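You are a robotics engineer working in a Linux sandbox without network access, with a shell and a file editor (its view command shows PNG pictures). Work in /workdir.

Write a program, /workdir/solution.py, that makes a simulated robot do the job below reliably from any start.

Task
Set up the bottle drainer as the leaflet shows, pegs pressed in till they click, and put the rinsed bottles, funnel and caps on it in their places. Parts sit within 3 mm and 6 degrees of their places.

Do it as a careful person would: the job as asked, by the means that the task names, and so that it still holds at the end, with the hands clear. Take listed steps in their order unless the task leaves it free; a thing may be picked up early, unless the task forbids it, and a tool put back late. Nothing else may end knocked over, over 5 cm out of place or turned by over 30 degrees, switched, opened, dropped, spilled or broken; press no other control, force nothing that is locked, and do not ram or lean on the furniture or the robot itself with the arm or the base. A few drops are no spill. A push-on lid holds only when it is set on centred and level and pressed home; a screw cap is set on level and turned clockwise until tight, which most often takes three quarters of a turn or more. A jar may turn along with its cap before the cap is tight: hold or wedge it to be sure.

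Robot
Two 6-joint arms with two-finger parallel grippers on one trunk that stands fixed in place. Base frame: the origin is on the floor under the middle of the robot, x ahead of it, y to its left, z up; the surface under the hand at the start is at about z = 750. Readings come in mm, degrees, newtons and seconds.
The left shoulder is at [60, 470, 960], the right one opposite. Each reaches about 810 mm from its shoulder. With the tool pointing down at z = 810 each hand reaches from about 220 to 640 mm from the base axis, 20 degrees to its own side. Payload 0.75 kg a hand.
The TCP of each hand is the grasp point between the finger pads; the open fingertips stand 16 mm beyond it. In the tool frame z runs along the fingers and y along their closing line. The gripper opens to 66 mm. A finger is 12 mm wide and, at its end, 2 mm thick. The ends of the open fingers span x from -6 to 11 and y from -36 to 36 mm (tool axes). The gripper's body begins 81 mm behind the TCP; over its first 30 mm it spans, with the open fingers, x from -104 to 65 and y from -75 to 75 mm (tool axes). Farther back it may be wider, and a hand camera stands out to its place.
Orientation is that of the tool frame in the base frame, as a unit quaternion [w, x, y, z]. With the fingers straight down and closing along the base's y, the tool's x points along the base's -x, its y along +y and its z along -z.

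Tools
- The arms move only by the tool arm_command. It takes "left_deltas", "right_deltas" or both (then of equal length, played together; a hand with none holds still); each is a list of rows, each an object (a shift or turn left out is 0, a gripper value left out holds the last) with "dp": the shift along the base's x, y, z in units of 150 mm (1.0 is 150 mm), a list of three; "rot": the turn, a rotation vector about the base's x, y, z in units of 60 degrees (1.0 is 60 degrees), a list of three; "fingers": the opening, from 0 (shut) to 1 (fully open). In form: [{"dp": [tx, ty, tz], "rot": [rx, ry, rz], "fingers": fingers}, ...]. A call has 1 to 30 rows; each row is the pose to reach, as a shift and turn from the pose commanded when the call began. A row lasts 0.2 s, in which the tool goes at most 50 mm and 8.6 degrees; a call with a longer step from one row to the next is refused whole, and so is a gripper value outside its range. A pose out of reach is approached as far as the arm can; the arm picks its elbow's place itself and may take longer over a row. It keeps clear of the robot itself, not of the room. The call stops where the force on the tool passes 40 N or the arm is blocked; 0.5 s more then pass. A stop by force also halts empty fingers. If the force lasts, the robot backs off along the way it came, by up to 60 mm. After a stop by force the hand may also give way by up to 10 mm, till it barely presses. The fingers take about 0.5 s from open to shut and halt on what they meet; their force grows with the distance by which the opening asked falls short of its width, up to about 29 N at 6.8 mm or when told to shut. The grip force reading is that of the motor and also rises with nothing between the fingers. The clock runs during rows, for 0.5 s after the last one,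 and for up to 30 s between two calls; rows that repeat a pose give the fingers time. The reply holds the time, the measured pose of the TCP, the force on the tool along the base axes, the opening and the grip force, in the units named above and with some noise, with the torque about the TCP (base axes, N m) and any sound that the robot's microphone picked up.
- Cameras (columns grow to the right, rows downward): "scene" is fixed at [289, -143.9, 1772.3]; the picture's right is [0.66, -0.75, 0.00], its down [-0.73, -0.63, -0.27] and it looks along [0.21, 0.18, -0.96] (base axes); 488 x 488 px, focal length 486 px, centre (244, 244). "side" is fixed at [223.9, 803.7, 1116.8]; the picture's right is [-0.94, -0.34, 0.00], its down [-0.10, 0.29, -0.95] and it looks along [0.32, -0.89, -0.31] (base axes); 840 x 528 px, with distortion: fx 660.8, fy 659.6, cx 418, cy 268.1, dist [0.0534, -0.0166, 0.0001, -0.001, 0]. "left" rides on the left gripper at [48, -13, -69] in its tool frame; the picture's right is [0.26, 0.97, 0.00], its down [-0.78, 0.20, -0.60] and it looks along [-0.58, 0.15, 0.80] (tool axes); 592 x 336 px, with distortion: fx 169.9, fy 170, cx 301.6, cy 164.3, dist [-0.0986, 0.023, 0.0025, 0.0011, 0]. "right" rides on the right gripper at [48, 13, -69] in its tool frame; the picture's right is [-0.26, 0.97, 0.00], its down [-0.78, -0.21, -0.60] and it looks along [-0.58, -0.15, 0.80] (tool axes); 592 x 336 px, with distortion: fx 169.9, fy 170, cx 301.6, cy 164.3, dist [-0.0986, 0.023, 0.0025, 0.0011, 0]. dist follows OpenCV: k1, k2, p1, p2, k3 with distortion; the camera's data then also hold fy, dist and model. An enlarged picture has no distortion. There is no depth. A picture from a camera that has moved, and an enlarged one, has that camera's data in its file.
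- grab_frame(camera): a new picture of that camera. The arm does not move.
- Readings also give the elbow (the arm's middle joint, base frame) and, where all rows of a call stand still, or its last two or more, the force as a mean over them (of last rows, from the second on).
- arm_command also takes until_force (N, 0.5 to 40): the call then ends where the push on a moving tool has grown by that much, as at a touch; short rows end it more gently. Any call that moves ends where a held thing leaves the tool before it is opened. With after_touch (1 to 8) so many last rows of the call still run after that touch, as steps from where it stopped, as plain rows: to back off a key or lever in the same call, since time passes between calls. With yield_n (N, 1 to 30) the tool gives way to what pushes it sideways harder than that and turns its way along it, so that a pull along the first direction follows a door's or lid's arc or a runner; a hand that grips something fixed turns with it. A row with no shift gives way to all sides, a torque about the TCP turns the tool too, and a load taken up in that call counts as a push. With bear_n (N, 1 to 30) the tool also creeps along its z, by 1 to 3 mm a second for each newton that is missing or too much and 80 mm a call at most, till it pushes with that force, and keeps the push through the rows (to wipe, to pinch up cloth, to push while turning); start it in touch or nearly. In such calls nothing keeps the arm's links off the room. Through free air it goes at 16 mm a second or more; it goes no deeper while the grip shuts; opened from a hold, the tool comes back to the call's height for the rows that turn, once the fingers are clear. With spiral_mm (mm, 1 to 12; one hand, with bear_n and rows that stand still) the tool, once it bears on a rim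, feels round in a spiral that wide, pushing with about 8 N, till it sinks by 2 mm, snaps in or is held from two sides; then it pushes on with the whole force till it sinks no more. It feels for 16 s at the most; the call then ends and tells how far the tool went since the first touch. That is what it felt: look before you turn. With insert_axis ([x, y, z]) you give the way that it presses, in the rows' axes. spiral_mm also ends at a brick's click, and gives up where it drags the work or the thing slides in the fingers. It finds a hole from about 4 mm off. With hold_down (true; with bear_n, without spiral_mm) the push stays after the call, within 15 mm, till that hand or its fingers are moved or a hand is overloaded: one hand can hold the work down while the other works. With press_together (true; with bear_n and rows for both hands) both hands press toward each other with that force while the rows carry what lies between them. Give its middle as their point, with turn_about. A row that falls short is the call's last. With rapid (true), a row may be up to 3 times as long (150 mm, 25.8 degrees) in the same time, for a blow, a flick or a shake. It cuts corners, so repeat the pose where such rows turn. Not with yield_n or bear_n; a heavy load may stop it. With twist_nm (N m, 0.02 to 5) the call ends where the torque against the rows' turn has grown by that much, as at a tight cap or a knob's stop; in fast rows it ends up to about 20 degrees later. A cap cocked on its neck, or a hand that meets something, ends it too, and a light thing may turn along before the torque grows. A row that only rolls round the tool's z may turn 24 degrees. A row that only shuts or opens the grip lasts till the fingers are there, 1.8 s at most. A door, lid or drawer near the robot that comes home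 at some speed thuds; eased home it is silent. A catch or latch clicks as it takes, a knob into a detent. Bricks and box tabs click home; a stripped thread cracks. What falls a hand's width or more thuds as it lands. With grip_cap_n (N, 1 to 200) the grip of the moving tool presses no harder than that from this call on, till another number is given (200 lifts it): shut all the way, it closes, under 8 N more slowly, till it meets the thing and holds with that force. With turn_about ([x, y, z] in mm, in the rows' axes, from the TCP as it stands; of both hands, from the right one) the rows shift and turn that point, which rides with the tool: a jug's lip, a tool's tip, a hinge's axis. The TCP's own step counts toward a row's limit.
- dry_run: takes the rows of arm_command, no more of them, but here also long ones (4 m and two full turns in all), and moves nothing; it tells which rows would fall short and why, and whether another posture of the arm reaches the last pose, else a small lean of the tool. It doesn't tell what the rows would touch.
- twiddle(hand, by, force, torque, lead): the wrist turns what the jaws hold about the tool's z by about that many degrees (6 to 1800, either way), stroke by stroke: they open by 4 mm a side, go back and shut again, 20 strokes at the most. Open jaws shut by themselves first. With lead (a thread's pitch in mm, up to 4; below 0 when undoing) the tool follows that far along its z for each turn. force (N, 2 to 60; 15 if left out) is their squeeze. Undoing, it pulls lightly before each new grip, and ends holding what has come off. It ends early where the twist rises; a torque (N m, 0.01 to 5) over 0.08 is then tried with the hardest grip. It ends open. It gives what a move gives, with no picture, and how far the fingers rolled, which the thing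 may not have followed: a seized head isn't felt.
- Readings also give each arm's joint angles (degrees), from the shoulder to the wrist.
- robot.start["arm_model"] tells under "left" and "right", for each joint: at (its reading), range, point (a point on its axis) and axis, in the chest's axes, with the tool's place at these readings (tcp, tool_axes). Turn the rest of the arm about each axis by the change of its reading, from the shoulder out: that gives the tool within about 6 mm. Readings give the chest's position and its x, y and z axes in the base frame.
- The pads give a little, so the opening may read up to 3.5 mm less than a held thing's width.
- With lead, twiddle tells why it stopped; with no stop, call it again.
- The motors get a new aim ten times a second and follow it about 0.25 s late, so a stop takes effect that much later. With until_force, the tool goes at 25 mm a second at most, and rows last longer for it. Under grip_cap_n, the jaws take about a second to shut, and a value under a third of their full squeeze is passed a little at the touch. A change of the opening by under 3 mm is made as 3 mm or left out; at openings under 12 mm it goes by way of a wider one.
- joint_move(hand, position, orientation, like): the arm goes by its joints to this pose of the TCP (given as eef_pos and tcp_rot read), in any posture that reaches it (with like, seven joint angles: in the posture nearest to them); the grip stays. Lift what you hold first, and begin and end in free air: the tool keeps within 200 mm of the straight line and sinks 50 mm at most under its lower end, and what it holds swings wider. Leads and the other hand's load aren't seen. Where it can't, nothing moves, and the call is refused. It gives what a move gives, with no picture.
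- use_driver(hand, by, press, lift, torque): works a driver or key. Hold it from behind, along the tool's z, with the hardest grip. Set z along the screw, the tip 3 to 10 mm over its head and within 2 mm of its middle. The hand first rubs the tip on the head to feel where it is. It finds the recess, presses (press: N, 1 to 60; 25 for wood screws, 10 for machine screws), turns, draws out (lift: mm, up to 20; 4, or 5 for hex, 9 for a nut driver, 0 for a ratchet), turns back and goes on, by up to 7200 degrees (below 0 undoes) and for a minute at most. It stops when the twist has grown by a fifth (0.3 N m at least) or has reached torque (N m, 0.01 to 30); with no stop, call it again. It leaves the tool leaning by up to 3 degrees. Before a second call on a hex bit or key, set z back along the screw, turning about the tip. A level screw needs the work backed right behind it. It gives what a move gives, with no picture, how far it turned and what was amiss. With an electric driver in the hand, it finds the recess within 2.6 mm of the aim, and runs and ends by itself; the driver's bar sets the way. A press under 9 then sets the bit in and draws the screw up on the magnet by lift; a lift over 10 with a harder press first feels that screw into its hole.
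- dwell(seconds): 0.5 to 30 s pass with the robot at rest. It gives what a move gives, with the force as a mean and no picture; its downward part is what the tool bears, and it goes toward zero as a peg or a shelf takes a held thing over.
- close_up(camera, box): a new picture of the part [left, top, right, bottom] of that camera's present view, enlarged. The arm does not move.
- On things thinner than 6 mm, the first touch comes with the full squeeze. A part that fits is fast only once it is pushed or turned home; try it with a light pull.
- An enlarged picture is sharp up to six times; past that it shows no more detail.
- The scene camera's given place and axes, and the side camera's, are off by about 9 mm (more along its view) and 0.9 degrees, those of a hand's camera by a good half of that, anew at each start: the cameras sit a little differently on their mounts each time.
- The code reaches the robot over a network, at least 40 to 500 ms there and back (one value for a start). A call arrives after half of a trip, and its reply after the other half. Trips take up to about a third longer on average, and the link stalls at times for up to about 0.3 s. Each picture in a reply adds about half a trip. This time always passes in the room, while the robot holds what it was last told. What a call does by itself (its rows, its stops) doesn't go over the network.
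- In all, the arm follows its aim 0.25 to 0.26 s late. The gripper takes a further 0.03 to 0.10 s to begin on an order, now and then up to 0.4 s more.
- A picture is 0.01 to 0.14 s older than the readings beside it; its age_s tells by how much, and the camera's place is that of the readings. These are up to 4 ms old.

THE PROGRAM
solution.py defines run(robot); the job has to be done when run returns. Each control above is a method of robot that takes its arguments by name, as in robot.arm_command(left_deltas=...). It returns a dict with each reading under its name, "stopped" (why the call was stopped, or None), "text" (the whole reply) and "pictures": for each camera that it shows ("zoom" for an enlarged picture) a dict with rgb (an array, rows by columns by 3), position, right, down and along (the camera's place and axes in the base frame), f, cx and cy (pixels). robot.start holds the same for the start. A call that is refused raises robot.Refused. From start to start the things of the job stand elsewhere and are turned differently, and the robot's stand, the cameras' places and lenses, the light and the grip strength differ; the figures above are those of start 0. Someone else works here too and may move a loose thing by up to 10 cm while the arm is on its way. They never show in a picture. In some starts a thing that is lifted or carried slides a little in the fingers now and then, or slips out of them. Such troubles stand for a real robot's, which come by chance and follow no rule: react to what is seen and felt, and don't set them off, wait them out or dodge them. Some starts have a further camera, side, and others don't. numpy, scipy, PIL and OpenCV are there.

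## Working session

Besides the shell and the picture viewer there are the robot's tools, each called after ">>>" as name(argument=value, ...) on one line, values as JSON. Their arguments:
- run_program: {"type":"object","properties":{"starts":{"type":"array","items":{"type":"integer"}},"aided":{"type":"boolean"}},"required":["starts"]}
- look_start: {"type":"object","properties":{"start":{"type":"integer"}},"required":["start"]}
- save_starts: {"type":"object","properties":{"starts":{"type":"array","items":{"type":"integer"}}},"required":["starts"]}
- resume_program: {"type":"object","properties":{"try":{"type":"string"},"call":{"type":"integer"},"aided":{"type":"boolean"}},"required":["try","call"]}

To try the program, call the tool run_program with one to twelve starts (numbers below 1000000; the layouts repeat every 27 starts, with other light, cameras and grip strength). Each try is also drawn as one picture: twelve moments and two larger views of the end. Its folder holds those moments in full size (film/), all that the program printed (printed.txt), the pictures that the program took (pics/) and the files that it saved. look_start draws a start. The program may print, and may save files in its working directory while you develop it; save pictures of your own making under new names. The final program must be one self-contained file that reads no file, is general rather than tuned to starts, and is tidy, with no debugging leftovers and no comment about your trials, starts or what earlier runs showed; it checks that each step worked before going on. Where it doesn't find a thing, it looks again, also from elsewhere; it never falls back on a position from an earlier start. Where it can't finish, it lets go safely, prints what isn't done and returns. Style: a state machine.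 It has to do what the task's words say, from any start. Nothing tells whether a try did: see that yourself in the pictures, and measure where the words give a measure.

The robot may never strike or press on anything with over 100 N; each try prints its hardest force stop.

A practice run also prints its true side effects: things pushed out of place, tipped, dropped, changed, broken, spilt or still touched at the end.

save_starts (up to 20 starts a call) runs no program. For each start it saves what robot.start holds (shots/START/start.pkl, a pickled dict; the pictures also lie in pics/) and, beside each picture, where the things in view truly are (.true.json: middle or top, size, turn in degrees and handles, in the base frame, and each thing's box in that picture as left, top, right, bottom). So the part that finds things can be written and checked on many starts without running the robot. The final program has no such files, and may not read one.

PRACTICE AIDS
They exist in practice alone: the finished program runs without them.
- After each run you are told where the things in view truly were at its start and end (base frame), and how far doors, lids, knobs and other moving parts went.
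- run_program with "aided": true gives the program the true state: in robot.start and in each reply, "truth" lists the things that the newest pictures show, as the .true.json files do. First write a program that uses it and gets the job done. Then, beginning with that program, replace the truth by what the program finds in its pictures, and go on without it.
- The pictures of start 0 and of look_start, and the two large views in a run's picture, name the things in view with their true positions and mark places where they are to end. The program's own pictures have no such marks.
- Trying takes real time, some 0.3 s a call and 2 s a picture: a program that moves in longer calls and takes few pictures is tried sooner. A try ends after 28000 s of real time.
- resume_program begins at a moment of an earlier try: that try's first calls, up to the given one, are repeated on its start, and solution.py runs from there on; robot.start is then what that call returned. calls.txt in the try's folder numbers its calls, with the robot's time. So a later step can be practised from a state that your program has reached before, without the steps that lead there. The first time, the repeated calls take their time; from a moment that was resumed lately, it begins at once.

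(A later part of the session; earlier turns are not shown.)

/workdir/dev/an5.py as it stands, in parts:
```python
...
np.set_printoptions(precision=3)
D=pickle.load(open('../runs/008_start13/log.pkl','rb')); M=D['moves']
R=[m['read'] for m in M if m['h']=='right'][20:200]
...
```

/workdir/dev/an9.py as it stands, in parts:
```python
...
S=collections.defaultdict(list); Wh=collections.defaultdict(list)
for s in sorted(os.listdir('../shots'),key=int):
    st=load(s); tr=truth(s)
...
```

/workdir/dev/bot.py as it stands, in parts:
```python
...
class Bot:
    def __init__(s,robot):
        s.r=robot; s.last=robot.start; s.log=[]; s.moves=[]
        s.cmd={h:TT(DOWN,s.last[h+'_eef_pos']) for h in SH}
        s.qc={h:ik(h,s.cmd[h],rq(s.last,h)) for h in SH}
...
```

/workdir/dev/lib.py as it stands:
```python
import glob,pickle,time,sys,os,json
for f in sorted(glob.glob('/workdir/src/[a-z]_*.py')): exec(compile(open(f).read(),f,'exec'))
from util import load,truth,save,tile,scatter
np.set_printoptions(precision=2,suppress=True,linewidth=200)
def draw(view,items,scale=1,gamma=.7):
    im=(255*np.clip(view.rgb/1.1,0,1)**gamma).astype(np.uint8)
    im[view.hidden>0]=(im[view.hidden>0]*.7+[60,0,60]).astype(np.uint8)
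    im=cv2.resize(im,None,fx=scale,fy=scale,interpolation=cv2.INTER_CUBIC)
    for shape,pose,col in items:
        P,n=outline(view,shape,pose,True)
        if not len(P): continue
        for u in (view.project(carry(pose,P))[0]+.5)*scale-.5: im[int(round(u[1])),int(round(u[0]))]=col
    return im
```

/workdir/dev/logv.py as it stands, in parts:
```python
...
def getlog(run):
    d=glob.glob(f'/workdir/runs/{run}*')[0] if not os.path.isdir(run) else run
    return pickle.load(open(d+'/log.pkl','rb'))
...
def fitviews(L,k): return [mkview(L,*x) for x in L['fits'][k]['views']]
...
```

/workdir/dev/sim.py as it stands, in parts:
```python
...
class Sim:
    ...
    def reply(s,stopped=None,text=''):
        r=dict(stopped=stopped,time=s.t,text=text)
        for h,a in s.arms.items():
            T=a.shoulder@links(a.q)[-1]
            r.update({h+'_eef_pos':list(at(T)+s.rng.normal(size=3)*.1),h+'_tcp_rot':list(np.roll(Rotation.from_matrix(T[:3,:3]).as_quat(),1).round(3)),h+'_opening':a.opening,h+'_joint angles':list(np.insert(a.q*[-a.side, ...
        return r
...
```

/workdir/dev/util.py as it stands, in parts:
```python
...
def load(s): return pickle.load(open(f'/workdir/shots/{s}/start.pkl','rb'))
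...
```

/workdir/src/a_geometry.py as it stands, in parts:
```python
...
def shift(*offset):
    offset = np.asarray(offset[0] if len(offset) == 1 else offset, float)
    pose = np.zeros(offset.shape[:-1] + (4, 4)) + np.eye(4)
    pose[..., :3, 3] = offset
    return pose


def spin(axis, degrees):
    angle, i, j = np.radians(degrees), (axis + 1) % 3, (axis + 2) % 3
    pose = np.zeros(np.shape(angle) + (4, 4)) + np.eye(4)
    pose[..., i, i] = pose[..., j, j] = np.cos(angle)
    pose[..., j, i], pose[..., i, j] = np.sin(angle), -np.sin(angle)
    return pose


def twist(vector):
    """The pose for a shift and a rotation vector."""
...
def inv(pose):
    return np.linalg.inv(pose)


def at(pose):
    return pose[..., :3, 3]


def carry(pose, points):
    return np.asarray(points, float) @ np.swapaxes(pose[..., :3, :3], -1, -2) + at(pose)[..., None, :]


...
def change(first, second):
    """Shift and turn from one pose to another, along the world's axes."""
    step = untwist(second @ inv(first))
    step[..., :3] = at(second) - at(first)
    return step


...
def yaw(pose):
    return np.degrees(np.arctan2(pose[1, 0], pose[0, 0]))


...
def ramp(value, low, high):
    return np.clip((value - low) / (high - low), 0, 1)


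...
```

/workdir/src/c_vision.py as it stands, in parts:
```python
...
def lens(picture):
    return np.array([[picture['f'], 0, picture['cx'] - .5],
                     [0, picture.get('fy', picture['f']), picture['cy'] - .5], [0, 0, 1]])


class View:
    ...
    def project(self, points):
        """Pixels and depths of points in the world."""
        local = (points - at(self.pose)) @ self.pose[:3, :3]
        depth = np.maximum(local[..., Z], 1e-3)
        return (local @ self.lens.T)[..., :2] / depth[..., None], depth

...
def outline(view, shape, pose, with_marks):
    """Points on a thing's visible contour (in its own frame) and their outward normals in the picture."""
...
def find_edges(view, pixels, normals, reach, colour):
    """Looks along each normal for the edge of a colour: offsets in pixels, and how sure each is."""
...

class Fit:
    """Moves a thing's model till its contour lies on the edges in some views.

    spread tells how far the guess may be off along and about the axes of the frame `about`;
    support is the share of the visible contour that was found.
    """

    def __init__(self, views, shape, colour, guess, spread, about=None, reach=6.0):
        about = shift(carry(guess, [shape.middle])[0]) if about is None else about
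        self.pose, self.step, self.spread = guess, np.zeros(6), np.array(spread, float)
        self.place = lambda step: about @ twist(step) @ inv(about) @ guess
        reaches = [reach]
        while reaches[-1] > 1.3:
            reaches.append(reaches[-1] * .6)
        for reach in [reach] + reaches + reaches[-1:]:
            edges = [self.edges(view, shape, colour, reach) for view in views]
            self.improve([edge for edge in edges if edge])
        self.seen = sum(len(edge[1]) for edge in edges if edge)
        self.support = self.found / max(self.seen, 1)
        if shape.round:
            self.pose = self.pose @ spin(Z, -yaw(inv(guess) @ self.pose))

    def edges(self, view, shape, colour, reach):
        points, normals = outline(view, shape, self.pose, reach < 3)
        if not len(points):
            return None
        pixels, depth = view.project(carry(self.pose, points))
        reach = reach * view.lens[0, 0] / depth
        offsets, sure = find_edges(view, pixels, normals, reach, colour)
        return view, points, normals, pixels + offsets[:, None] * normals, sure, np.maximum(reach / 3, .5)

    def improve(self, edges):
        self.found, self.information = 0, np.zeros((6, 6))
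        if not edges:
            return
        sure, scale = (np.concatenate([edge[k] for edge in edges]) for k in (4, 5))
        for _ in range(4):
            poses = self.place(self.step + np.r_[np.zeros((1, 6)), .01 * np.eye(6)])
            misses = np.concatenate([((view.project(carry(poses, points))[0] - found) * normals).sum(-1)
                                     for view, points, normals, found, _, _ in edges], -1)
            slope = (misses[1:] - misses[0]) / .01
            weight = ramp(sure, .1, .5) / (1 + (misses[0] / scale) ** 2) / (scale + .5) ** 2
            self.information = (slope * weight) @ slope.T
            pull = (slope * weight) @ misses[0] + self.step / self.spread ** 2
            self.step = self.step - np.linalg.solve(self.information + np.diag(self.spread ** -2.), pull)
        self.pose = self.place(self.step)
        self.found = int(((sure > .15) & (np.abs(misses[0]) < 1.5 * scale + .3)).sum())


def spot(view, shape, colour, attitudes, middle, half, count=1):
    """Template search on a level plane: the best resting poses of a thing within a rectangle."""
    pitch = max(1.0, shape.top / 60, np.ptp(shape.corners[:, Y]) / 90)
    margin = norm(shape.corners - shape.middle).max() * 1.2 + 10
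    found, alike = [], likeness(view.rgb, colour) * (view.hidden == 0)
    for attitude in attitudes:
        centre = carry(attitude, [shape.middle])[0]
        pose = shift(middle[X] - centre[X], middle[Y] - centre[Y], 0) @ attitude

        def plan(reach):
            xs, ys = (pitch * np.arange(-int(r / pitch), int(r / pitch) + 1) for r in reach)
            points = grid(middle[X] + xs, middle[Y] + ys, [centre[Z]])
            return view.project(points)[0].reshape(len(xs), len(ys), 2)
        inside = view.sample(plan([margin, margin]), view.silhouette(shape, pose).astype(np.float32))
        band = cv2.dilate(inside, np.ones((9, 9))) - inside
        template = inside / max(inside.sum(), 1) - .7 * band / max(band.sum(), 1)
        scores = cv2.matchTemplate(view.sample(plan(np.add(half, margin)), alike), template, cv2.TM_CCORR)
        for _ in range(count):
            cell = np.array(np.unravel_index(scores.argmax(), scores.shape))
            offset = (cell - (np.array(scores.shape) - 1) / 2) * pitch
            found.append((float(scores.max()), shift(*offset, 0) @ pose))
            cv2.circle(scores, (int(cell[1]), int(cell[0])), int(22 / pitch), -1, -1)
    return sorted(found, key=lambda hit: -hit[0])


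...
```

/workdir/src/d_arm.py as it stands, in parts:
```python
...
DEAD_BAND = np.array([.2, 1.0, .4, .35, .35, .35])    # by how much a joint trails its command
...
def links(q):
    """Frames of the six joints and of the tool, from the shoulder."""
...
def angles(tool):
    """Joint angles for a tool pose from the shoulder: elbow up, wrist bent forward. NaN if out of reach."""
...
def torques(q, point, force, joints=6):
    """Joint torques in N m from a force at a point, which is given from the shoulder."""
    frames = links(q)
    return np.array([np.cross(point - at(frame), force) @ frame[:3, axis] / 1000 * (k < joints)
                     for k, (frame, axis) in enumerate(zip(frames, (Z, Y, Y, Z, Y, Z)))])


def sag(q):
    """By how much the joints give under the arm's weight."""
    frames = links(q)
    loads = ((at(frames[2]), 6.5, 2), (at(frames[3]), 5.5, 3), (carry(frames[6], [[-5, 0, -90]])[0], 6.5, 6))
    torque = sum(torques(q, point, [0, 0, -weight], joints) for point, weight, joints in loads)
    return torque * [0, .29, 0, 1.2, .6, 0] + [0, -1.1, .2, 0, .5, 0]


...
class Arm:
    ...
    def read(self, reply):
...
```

```bash
cd /workdir/dev; python - <<'E'
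from logv import *
rows=pickle.load(open('/tmp/rows.pkl','rb'))
rows=[r for r in rows if not(r[0]=='016_start19' and r[1]=='left' and r[2]>237)]
def feats(q):
    f=links(q)
    return np.array([torques(q,p,[0,0,-1],j) for p,j in((at(f[2]),2),(at(f[3]),3),(at(f[4]),4),(at(f[6]),6),(carry(f[6],[[-50,0,0]])[0],6))])
def weight(q):
    frames=links(q); loads=((at(frames[2]),6.5,2),(at(frames[3]),5.5,3),(carry(frames[6],[[-5,0,-90]])[0],6.5,6))
    return sum(torques(q,p,[0,0,-w],j) for p,w,j in loads)
for j in range(6):
    R=[r for r in rows if r[8]>=1 and abs(r[9][j])>.1 and r[7][j]>[1,3,1.2,1.2,1.2,1.2][j]]
    e=np.array([r[5][j]-sag(r[4])[j] for r in R]); w=np.array([r[6][j] for r in R]); t=np.array([weight(r[4])[j] for r in R]); F=np.array([feats(r[4])[:,j] for r in R])
    print('J',j+1,len(R),(w>0).sum(),'old',np.std(e+np.array([sag(r[4])[j] for r in R])-w*DEAD_BAND[j]).round(3),'torque range',t.min().round(2),t.max().round(2))
    for name,A in(('1,w,t',np.c_[w*0+1,w,t]),('1,w,t,w|t|',np.c_[w*0+1,w,t,w*abs(t)]),('1,w,wt,F',np.c_[w*0+1,w,w*abs(t),F])):
        r=least_squares(lambda x:np.r_[A@x-e,.003*x],np.zeros(A.shape[1]),loss='soft_l1',f_scale=.2); res=A@r.x-e
        print('   ',name,r.x.round(3).tolist(),'rms %.3f mad %.3f'%(res.std(),1.48*np.median(abs(res))), [round(res[[k for k,x in enumerate(R) if x[0]==run and x[1]==h]].mean(),2) for run in('016_start13','016_start7','016_start19') for h in('right','left')])
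E
```

```text
J 1 331 183 old 0.106 torque range 0.0 0.0
    1,w,t [-0.017, 0.148, 0.0] rms 0.093 mad 0.080 [np.float64(0.04), np.float64(-0.02), np.float64(-0.0), np.float64(-0.05), np.float64(0.0), np.float64(-0.02)]
    1,w,t,w|t| [-0.017, 0.148, 0.0, 0.0] rms 0.093 mad 0.080 [np.float64(0.04), np.float64(-0.02), np.float64(-0.0), np.float64(-0.05), np.float64(0.0), np.float64(-0.02)]
    1,w,wt,F [-0.017, 0.148, 0.0, 0.0, 0.0, 0.0, 0.0, 0.0] rms 0.093 mad 0.080 [np.float64(0.04), np.float64(-0.02), np.float64(-0.0), np.float64(-0.05), np.float64(0.0), np.float64(-0.02)]
J 2 347 327 old 0.284 torque range 2.91 9.18
    1,w,t [-0.469, 1.034, -0.117] rms 0.168 mad 0.140 [np.float64(-0.01), np.float64(-0.06), np.float64(-0.05), np.float64(0.03), np.float64(0.02), np.float64(0.07)]
    1,w,t,w|t| [-0.11, 0.584, -0.18, 0.075] rms 0.158 mad 0.129 [np.float64(-0.01), np.float64(-0.05), np.float64(-0.05), np.float64(0.05), np.float64(0.03), np.float64(0.04)]
    1,w,wt,F [-0.0, 0.493, 0.086, -0.493, -0.805, -0.804, -1.52, 0.479] rms 0.156 mad 0.127 [np.float64(-0.0), np.float64(-0.05), np.float64(-0.04), np.float64(0.05), np.float64(0.02), np.float64(0.03)]
J 3 360 238 old 0.284 torque range 1.72 4.15
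    1,w,t [-0.146, 0.319, -0.075] rms 0.274 mad 0.224 [np.float64(-0.09), np.float64(0.14), np.float64(0.1), np.float64(-0.11), np.float64(0.01), np.float64(-0.05)]
    1,w,t,w|t| [-0.164, 0.399, -0.069, -0.024] rms 0.274 mad 0.228 [np.float64(-0.09), np.float64(0.14), np.float64(0.1), np.float64(-0.11), np.float64(0.0), np.float64(-0.05)]
    1,w,wt,F [-0.103, 0.461, -0.041, 0.0, -0.785, -0.785, 1.56, -1.18] rms 0.272 mad 0.219 [np.float64(-0.09), np.float64(0.12), np.float64(0.09), np.float64(-0.13), np.float64(0.01), np.float64(-0.05)]
J 4 385 104 old 0.458 torque range -0.62 0.64
    1,w,t [-0.008, 0.104, -0.674] rms 0.261 mad 0.233 [np.float64(0.02), np.float64(0.01), np.float64(-0.04), np.float64(0.03), np.float64(-0.03), np.float64(0.06)]
    1,w,t,w|t| [-0.009, 0.086, -0.644, 0.077] rms 0.261 mad 0.230 [np.float64(0.02), np.float64(0.01), np.float64(-0.04), np.float64(0.03), np.float64(-0.02), np.float64(0.05)]
    1,w,wt,F [-0.008, 0.082, 0.083, -0.0, 0.0, 0.0, -1.612, -0.663] rms 0.261 mad 0.228 [np.float64(0.02), np.float64(0.01), np.float64(-0.04), np.float64(0.03), np.float64(-0.02), np.float64(0.06)]
J 5 378 26 old 0.223 torque range -0.62 0.55
    1,w,t [0.07, 0.18, -0.248] rms 0.198 mad 0.194 [np.float64(0.03), np.float64(0.03), np.float64(-0.01), np.float64(0.06), np.float64(-0.04), np.float64(0.07)]
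    1,w,t,w|t| [0.07, 0.172, -0.262, 0.052] rms 0.197 mad 0.197 [np.float64(0.03), np.float64(0.03), np.float64(-0.01), np.float64(0.06), np.float64(-0.04), np.float64(0.07)]
    1,w,wt,F [0.07, 0.172, 0.047, 0.0, 0.0, -0.0, -0.315, -0.557] rms 0.198 mad 0.195 [np.float64(0.03), np.float64(0.03), np.float64(-0.01), np.float64(0.06), np.float64(-0.04), np.float64(0.07)]
J 6 383 257 old 0.384 torque range -0.02 0.03
    1,w,t [-0.018, 0.11, -5.028] rms 0.298 mad 0.261 [np.float64(-0.05), np.float64(0.02), np.float64(0.04), np.float64(-0.08), np.float64(0.03), np.float64(-0.05)]
    1,w,t,w|t| [-0.006, 0.085, -5.318, 5.749] rms 0.297 mad 0.267 [np.float64(-0.05), np.float64(0.03), np.float64(0.04), np.float64(-0.06), np.float64(0.03), np.float64(-0.05)]
    1,w,wt,F [-0.006, 0.085, 5.75, 0.0, 0.0, 0.0, 0.0, -3.459] rms 0.297 mad 0.267 [np.float64(-0.05), np.float64(0.03), np.float64(0.04), np.float64(-0.06), np.float64(0.03), np.float64(-0.05)]
```

```bash
cd /workdir/dev; python - <<'E'
from logv import *
D=[];P=[]
for s in os.listdir('../shots'):
    st=load(s)
    for name,side in(('left',1),('right',-1)):
        q=np.array(st[name+'_joint angles'])[[0,1,3,4,5,6]]; q[[0,3,5]]*=-side
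        tool=shift(st[name+'_eef_pos']); tool[:3,:3]=Rotation.from_quat(np.roll(st[name+'_tcp_rot'],-1)).as_matrix()
        sh=shift(60,470*side,960); D.append(q-angles(inv(sh)@tool)); P.append(change(sh@links(q)[-1],tool))
D=np.array(D);P=np.array(P); print(D.mean(0),D.std(0)); print(P.mean(0),P.std(0))
L=pickle.load(open('../runs/008_start13/log.pkl','rb')); print(type(L),len(L)); print(L[30].keys() if isinstance(L,list) else L.keys())
E
sed -n 1,47p bot.py | cut -c1-200
```

```text
[ 0.01  0.04 -0.05  0.    0.06 -0.  ] [0.04 0.05 0.08 0.06 0.07 0.08]
[ 0.07 -0.1   0.03 -0.02 -0.05 -0.01] [0.2  0.22 0.28 0.06 0.06 0.07]
<class 'dict'> 3
dict_keys(['log', 'start', 'moves'])
import pickle, time
class Bot:
    def __init__(s,robot):
        s.r=robot; s.last=robot.start; s.log=[]; s.moves=[]
        s.cmd={h:TT(DOWN,s.last[h+'_eef_pos']) for h in SH}
        s.qc={h:ik(h,s.cmd[h],rq(s.last,h)) for h in SH}
    def T(s,h): return rT(s.last,h)
    def q(s,h): return ik(h,s.T(h),rq(s.last,h))
    def rows(s,h,Ts,fingers=None,tag='',**kw):
        out=[]; C=s.cmd[h]
        for T in Ts:
            dp=T[:3,3]-C[:3,3]; rot=rlog(T[:3,:3]@C[:3,:3].T); n=int(max(1,np.ceil(np.linalg.norm(dp)/48),np.ceil(np.linalg.norm(rot)/8.3)))
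            out+=[TT(rv(rot*i/n)@C[:3,:3],C[:3,3]+dp*i/n) for i in range(1,n+1)]; C=T
        Ts=out
        for k in range(0,len(Ts),30):
            C=s.cmd[h]; rows=[]
            for T in Ts[k:k+30]:
                d={'dp':list((T[:3,3]-C[:3,3])/150),'rot':list(rlog(T[:3,:3]@C[:3,:3].T)/60)}
                if fingers is not None: d['fingers']=fingers
                rows.append(d)
                q=ik(h,T,s.qc[h])
                if q is not None: s.qc[h]=q
            s.last=s.r.arm_command(**{h+'_deltas':rows},**kw)
            s.cmd[h]=T
            s.moves.append(dict(h=h,tag=tag,cmd=T,qc=s.qc[h].copy(),read={k:v for k,v in s.last.items() if k not in('pictures','truth')}))
            if s.last['stopped']: print('STOPPED',s.last['stopped']); break
        return s.last
    def goto(s,h,T,hold=0,speed=40,n=None,**kw):
        C=s.cmd[h]; dp=T[:3,3]-C[:3,3]; rot=rlog(T[:3,:3]@C[:3,:3].T)
        n=n or int(max(1,np.ceil(np.linalg.norm(dp)/speed),np.ceil(np.linalg.norm(rot)/8)))
        return s.rows(h,[TT(rv(rot*i/n)@C[:3,:3],C[:3,3]+dp*i/n) for i in list(range(1,n+1))+[n]*hold],**kw)
    def gotoq(s,h,q,hold=0,speed=40,n=None,**kw):
        q0=s.qc[h].copy(); n=n or 1
        while True:
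            Ts=[fk(h,q0+(q-q0)*i/n) for i in range(n+1)]
            if all(np.linalg.norm(a[:3,3]-b[:3,3])<speed and np.linalg.norm(rlog(a[:3,:3]@b[:3,:3].T))<8 for a,b in zip(Ts,Ts[1:])): break
            n+=1
        return s.rows(h,Ts[1:]+Ts[-1:]*hold,**kw)
    def snap(s,cam,tag,box=None):
        if box is not None:
            H,W=s.r.start['pictures'][cam]['rgb'].shape[:2]; box=np.array(box,float)
            box[[0,2]]+=max(0,-box[0])-max(0,box[2]-W); box[[1,3]]+=max(0,-box[1])-max(0,box[3]-H); box=np.clip(box,0,[W,H,W,H])
        r=s.r.grab_frame(camera=cam) if box is None else s.r.close_up(camera=cam,box=[float(b) for b in box])
        p=r['pictures'][cam if box is None else 'zoom']
        s.log.append(dict(tag=tag,cam=cam,pic=p,read={k:v for k,v in s.last.items() if k not in('pictures','text','arm_model','truth')},qc={h:s.qc[h].copy() for h in SH},truth=r.get('truth')))
        return p
    def dump(s): pickle.dump(dict(log=s.log,start=s.r.start,moves=s.moves),open('log.pkl','wb'))
```

```bash
cd /workdir/dev; python - <<'E'
from logv import *
L=pickle.load(open('../runs/008_start13/log.pkl','rb'))
M=[m for m in L['moves'] if m['tag'] in('hys5','hys1') and m['h']=='right']
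for m in M[8:30]+M[36:44]:
    r=m['read']; print(m['qc'].round(2),np.array(r['right_joint angles'])[[0,1,3,4,5,6]],r['right_eef_pos'],r['right_tcp_rot'])
E
```

```text
[51.48 15.35 99.11 -0.   31.14  0.  ] [51.3 16.1 98.7  0.9 32.5 -1. ] [384.5, -62.4, 937.8] [0.253, -0.418, 0.863, 0.125]
[51.48 14.85 99.11 -0.   31.14  0.  ] [51.3 16.1 98.7  0.8 32.3 -0.9] [384.8, -62.2, 938.3] [0.254, -0.417, 0.863, 0.125]
[51.48 14.35 99.11 -0.   31.14  0.  ] [51.3 16.1 98.7  0.8 32.6 -0.9] [384.4, -62.7, 938.2] [0.252, -0.417, 0.864, 0.125]
[51.48 13.35 99.11 -0.   31.14  0.  ] [51.3 15.1 98.6  0.9 32.6 -0.9] [384.4, -62.3, 947.3] [0.26, -0.416, 0.862, 0.129]
[51.48 12.35 99.11 -0.   31.14  0.  ] [51.3 13.9 98.6  0.8 32.6 -0.9] [384.7, -62.1, 957.6] [0.269, -0.415, 0.859, 0.133]
[51.48 12.5  99.11 -0.   31.14  0.  ] [51.3 13.9 98.7  0.8 32.5 -0.9] [384.7, -61.9, 958.1] [0.27, -0.415, 0.859, 0.133]
[51.48 12.65 99.11 -0.   31.14  0.  ] [51.3 13.8 98.7  0.8 32.3 -0.9] [384.9, -61.6, 958.8] [0.271, -0.415, 0.858, 0.134]
[51.48 12.8  99.11 -0.   31.14  0.  ] [51.3 13.8 98.7  1.1 32.5 -0.9] [384.3, -61.9, 958.8] [0.27, -0.413, 0.859, 0.135]
[51.48 12.95 99.11 -0.   31.14  0.  ] [51.3 13.8 98.7  1.2 32.5 -1. ] [384.2, -61.8, 959.0] [0.269, -0.414, 0.859, 0.136]
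[51.48 13.1  99.11 -0.   31.14  0.  ] [51.3 13.8 98.7  1.2 32.3 -1. ] [384.3, -61.3, 959.2] [0.271, -0.414, 0.858, 0.136]
[51.48 13.25 99.11 -0.   31.14  0.  ] [51.3 13.8 98.7  0.6 32.3 -0.8] [385.3, -61.8, 959.5] [0.272, -0.414, 0.858, 0.133]
[51.48 13.75 99.11 -0.   31.14  0.  ] [51.3 13.8 98.7  0.4 32.3 -0.7] [385.5, -62.1, 959.5] [0.273, -0.415, 0.858, 0.132]
[51.48 14.25 99.11 -0.   31.14  0.  ] [51.3 13.8 98.7  0.7 32.4 -0.7] [385.0, -61.8, 959.3] [0.271, -0.414, 0.859, 0.133]
[51.48 14.75 99.11 -0.   31.14  0.  ] [51.3 14.  98.7  0.8 32.3 -0.7] [384.9, -61.7, 957.4] [0.27, -0.414, 0.859, 0.134]
[51.48 14.75 99.11 -0.   31.14  1.  ] [51.2 14.7 98.7  0.9 32.5 -0.2] [385.2, -62.6, 950.8] [0.262, -0.41, 0.864, 0.132]
[51.48 14.75 99.11 -0.   31.14  2.  ] [51.2 14.7 98.7  0.6 32.4  1.2] [385.7, -62.8, 950.8] [0.262, -0.401, 0.868, 0.134]
[51.48 14.75 99.11 -0.   31.14  1.85] [51.2 14.7 98.8  0.6 32.4  1.2] [385.6, -62.9, 950.7] [0.262, -0.401, 0.868, 0.133]
[51.48 14.75 99.11 -0.   31.14  1.7 ] [51.2 14.7 98.8  0.8 32.4  0.6] [385.2, -62.6, 950.6] [0.261, -0.404, 0.866, 0.134]
[51.48 14.75 99.11 -0.   31.14  1.55] [51.2 14.7 98.8  0.9 32.4  0.6] [385.2, -62.6, 950.6] [0.261, -0.404, 0.866, 0.134]
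[51.48 14.75 99.11 -0.   31.14  1.4 ] [51.2 14.7 98.7  0.9 32.5  0.6] [385.2, -62.6, 950.6] [0.261, -0.404, 0.866, 0.134]
[51.48 14.75 99.11 -0.   31.14  1.25] [51.2 14.7 98.7  1.1 32.5  0. ] [384.8, -62.3, 950.6] [0.261, -0.407, 0.865, 0.134]
[51.48 14.75 99.11 -0.   31.14  1.1 ] [51.2 14.7 98.7  1.2 32.5 -0.1] [384.7, -62.3, 950.6] [0.261, -0.408, 0.865, 0.134]
[51.48 14.75 99.11 -0.   31.14 -2.1 ] [51.2 14.7 98.6  1.4 32.9 -3.7] [383.9, -62.4, 950.4] [0.263, -0.434, 0.853, 0.126]
[51.48 14.75 99.11 -0.   31.14 -1.95] [51.2 14.7 98.5  1.4 32.9 -3.7] [384.1, -62.2, 950.7] [0.263, -0.434, 0.853, 0.126]
[51.48 14.75 99.11 -0.   31.14 -1.8 ] [51.2 14.7 98.5  1.2 32.7 -3.2] [384.8, -62.2, 950.9] [0.264, -0.431, 0.854, 0.126]
[51.48 14.75 99.11 -0.   31.14 -1.65] [51.2 14.7 98.6  1.1 32.6 -3.1] [385.1, -62.1, 951.0] [0.265, -0.43, 0.854, 0.126]
[51.48 14.75 99.11 -0.   31.14 -1.5 ] [51.2 14.7 98.6  1.1 32.6 -3.1] [385.1, -62.1, 950.8] [0.265, -0.43, 0.854, 0.126]
[51.48 14.75 99.11 -0.   31.14 -1.  ] [51.2 14.7 98.6  1.4 32.6 -3. ] [384.7, -61.7, 950.8] [0.264, -0.428, 0.855, 0.129]
[51.48 14.75 99.11 -0.   31.14 -0.5 ] [51.2 14.7 98.6  0.9 32.8 -1.6] [385.1, -63.0, 950.4] [0.263, -0.42, 0.859, 0.128]
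[51.48 14.75 99.11 -0.   31.14  0.  ] [51.2 14.8 98.6  1.1 32.6 -1.3] [385.0, -62.5, 950.5] [0.263, -0.417, 0.861, 0.131]
```

```bash
cd /workdir; cp -r src /tmp/src_016; python - <<'E'
s=open('src/c_vision.py').read()
a=s.index('class Fit:'); b=s.index('def spot(')
s=s[:a]+'''class Fit:
    """Moves a thing's model till its contour lies on the edges in some views.

    spread tells how far the guess may be off along and about the axes of the frame `about`, and play how far the
    other views may disagree with the first. pose is the result in the first view and far that in the others;
    support is the share of the visible contour that was found.
    """

    def __init__(self, views, shape, colour, guess, spread, about=None, reach=6.0, play=(.01, .01), squeeze=np.eye(4)):
        about = shift(carry(guess, [shape.middle])[0]) if about is None else about
        self.step, self.spread = np.zeros(12), np.r_[spread, np.repeat(play, 3)]
        self.place = lambda step: about @ twist(step) @ inv(about) @ guess @ squeeze
        shares = [np.c_[np.eye(6), np.eye(6) * (k > 0)] for k in range(len(views))]
        reaches = [reach]
        while reaches[-1] > 1.3:
            reaches.append(reaches[-1] * .6)
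        for reach in [reach] + reaches + reaches[-1:]:
            edges = [self.edges(view, share, shape, colour, reach) for view, share in zip(views, shares)]
            for _ in range(4):
                self.improve([edge for edge in edges if edge])
        self.seen = sum(len(edge[2]) for edge in edges if edge)
        self.support = self.found / max(self.seen, 1)
        self.pose, self.far = (self.place(share @ self.step) @ inv(squeeze) for share in (shares[0], shares[-1]))
        if shape.round:
            turn = spin(Z, -yaw(inv(guess) @ self.pose))
            self.pose, self.far = self.pose @ turn, self.far @ turn

    def edges(self, view, share, shape, colour, reach):
        pose = self.place(share @ self.step)
        points, normals = outline(view, shape, pose, reach < 3)
        if not len(points):
            return None
        pixels, depth = view.project(carry(pose, points))
        reach = reach * view.lens[0, 0] / depth
        offsets, sure = find_edges(view, pixels, normals, reach, colour)
        return view, share, points, normals, pixels + offsets[:, None] * normals, sure, np.maximum(reach / 3, .5)

    def improve(self, edges):
        self.found, self.information, pull = 0, np.zeros((12, 12)), self.step / self.spread ** 2
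        for view, share, points, normals, found, sure, scale in edges:
            poses = self.place(share @ self.step + np.r_[np.zeros((1, 6)), .01 * np.eye(6)])
            misses = ((view.project(carry(poses, points))[0] - found) * normals).sum(-1)
            slope = share.T @ (misses[1:] - misses[0]) / .01
            weight = ramp(sure, .1, .5) / (1 + (misses[0] / scale) ** 2) / (scale + .5) ** 2
            self.information += (slope * weight) @ slope.T
            pull += (slope * weight) @ misses[0]
            self.found += int(((sure > .15) & (np.abs(misses[0]) < 1.5 * scale + .3)).sum())
        self.step = self.step - np.linalg.solve(self.information + np.diag(self.spread ** -2.), pull)


'''+s[b:]
open('src/c_vision.py','w').write(s)
E
cd dev; cat > an11.py <<'E'
from logv import *
def resid(fit,views,shape,colour):
    out=[]
    for k,v in enumerate(views):
        share=np.c_[np.eye(6),np.eye(6)*(k>0)]; e=fit.edges(v,share,shape,colour,1.5)
        if e is None: continue
        _,_,P,N,F,S,_=e; u,d=v.project(carry(fit.place(share@fit.step),P)); r=((u-F)*N).sum(1)*d/v.lens[0,0]; out.append(np.minimum(np.abs(r[S>.15]),1))
    return np.mean(np.concatenate(out))
for run,ks in(('016_start19',(723,828,840,887,899,904)),('016_start7',(562,575))):
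  L=getlog(run)
  for k in ks:
    f=L['fits'][k]; V=fitviews(L,k); sh=globals()[f['shape']]; res={}
    for sx in(.97,1,1.025,1.05,1.075):
        for sy in(.88,.9,.92,.94,.96):
          for sz in (1,1.02):
            S=shift(sh.middle)@np.diag([sx,sy,sz,1])@shift(-sh.middle)
            fit=Fit(V,sh,f['colour'],f['guess'],[5,3,5,4,5,4],f['about'],6,(4,1),S); res[sx,sy,sz]=(resid(fit,V,sh,f['colour']),fit.support,fit.step)
    b=sorted(res,key=lambda k:res[k][0]-res[k][1])
    print(k,L['views'][f['views'][0][0]]['opening'],[(x,round(res[x][0],2),round(res[x][1],2)) for x in b[:3]],res[b[0]][2])
E
python an11.py | sed 's/np.float64//g'
```

```text
723 {'right': 64.2, 'left': 43.7} [((1.05, 0.94, 1.02), (0.24), 0.63), ((1.025, 0.94, 1), (0.23), 0.63), ((1, 0.92, 1), (0.25), 0.64)] [-0.77  2.32 -1.32 -0.87 -0.06  1.51  4.74 -1.49  0.31 -0.33  0.48 -0.78]
828 {'right': 64.2, 'left': 43.5} [((1.075, 0.9, 1), (0.2), 0.61), ((1.05, 0.9, 1), (0.21), 0.62), ((1.05, 0.94, 1), (0.24), 0.65)] [ 0.91  0.61  0.04 -0.57 -4.23 -0.42 -1.63 -1.07 -5.58 -0.04  0.76 -0.12]
840 {'right': 43.7, 'left': 66.0} [((0.97, 0.9, 1.02), (0.32), 0.88), ((1.05, 0.94, 1.02), (0.32), 0.87), ((1.05, 0.9, 1.02), (0.33), 0.88)] [ 6.84  1.63 -5.23  2.86 -3.14  1.9  -4.1  -0.44 -0.48  0.06 -0.09  0.01]
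887 {'right': 65.8, 'left': 43.7} [((1, 0.94, 1.02), (0.26), 0.89), ((1, 0.92, 1.02), (0.26), 0.88), ((1, 0.9, 1.02), (0.26), 0.88)] [ 2.91  0.17  0.75  4.42 -0.31  2.08 -1.69  4.53  1.97  0.1   0.22  0.3 ]
899 {'right': 65.8, 'left': 43.7} [((1, 0.96, 1), (0.18), 0.88), ((1, 0.94, 1), (0.18), 0.87), ((1, 0.92, 1), (0.18), 0.86)] [ 1.78 -0.36 -1.05 -2.36 -2.85  0.54 -0.99 -2.95 -2.64 -0.04  0.22  0.06]
904 {'right': 55.9, 'left': 36.6} [((1.05, 0.96, 1), (0.21), 0.74), ((1.075, 0.96, 1.02), (0.22), 0.75), ((1.075, 0.96, 1), (0.22), 0.74)] [ 4.71 -0.44 -5.12  0.78  1.78  0.33 -3.9   0.9   5.62 -0.04 -0.91 -1.01]
562 {'right': 65.9, 'left': 43.3} [((0.97, 0.94, 1.02), (0.22), 0.94), ((0.97, 0.96, 1.02), (0.23), 0.94), ((0.97, 0.9, 1.02), (0.24), 0.94)] [ 0.22  0.86  0.22  1.39  0.71 -2.15 -0.75  3.61 -1.47 -0.13  0.45 -0.06]
575 {'right': 43.5, 'left': 65.9} [((0.97, 0.9, 1.02), (0.31), 0.93), ((0.97, 0.92, 1.02), (0.32), 0.94), ((0.97, 0.88, 1.02), (0.31), 0.93)] [ 2.09  1.77 -0.45 -1.08  0.1  -0.28 -0.94 -6.46  0.73  0.13  0.09 -0.37]
```

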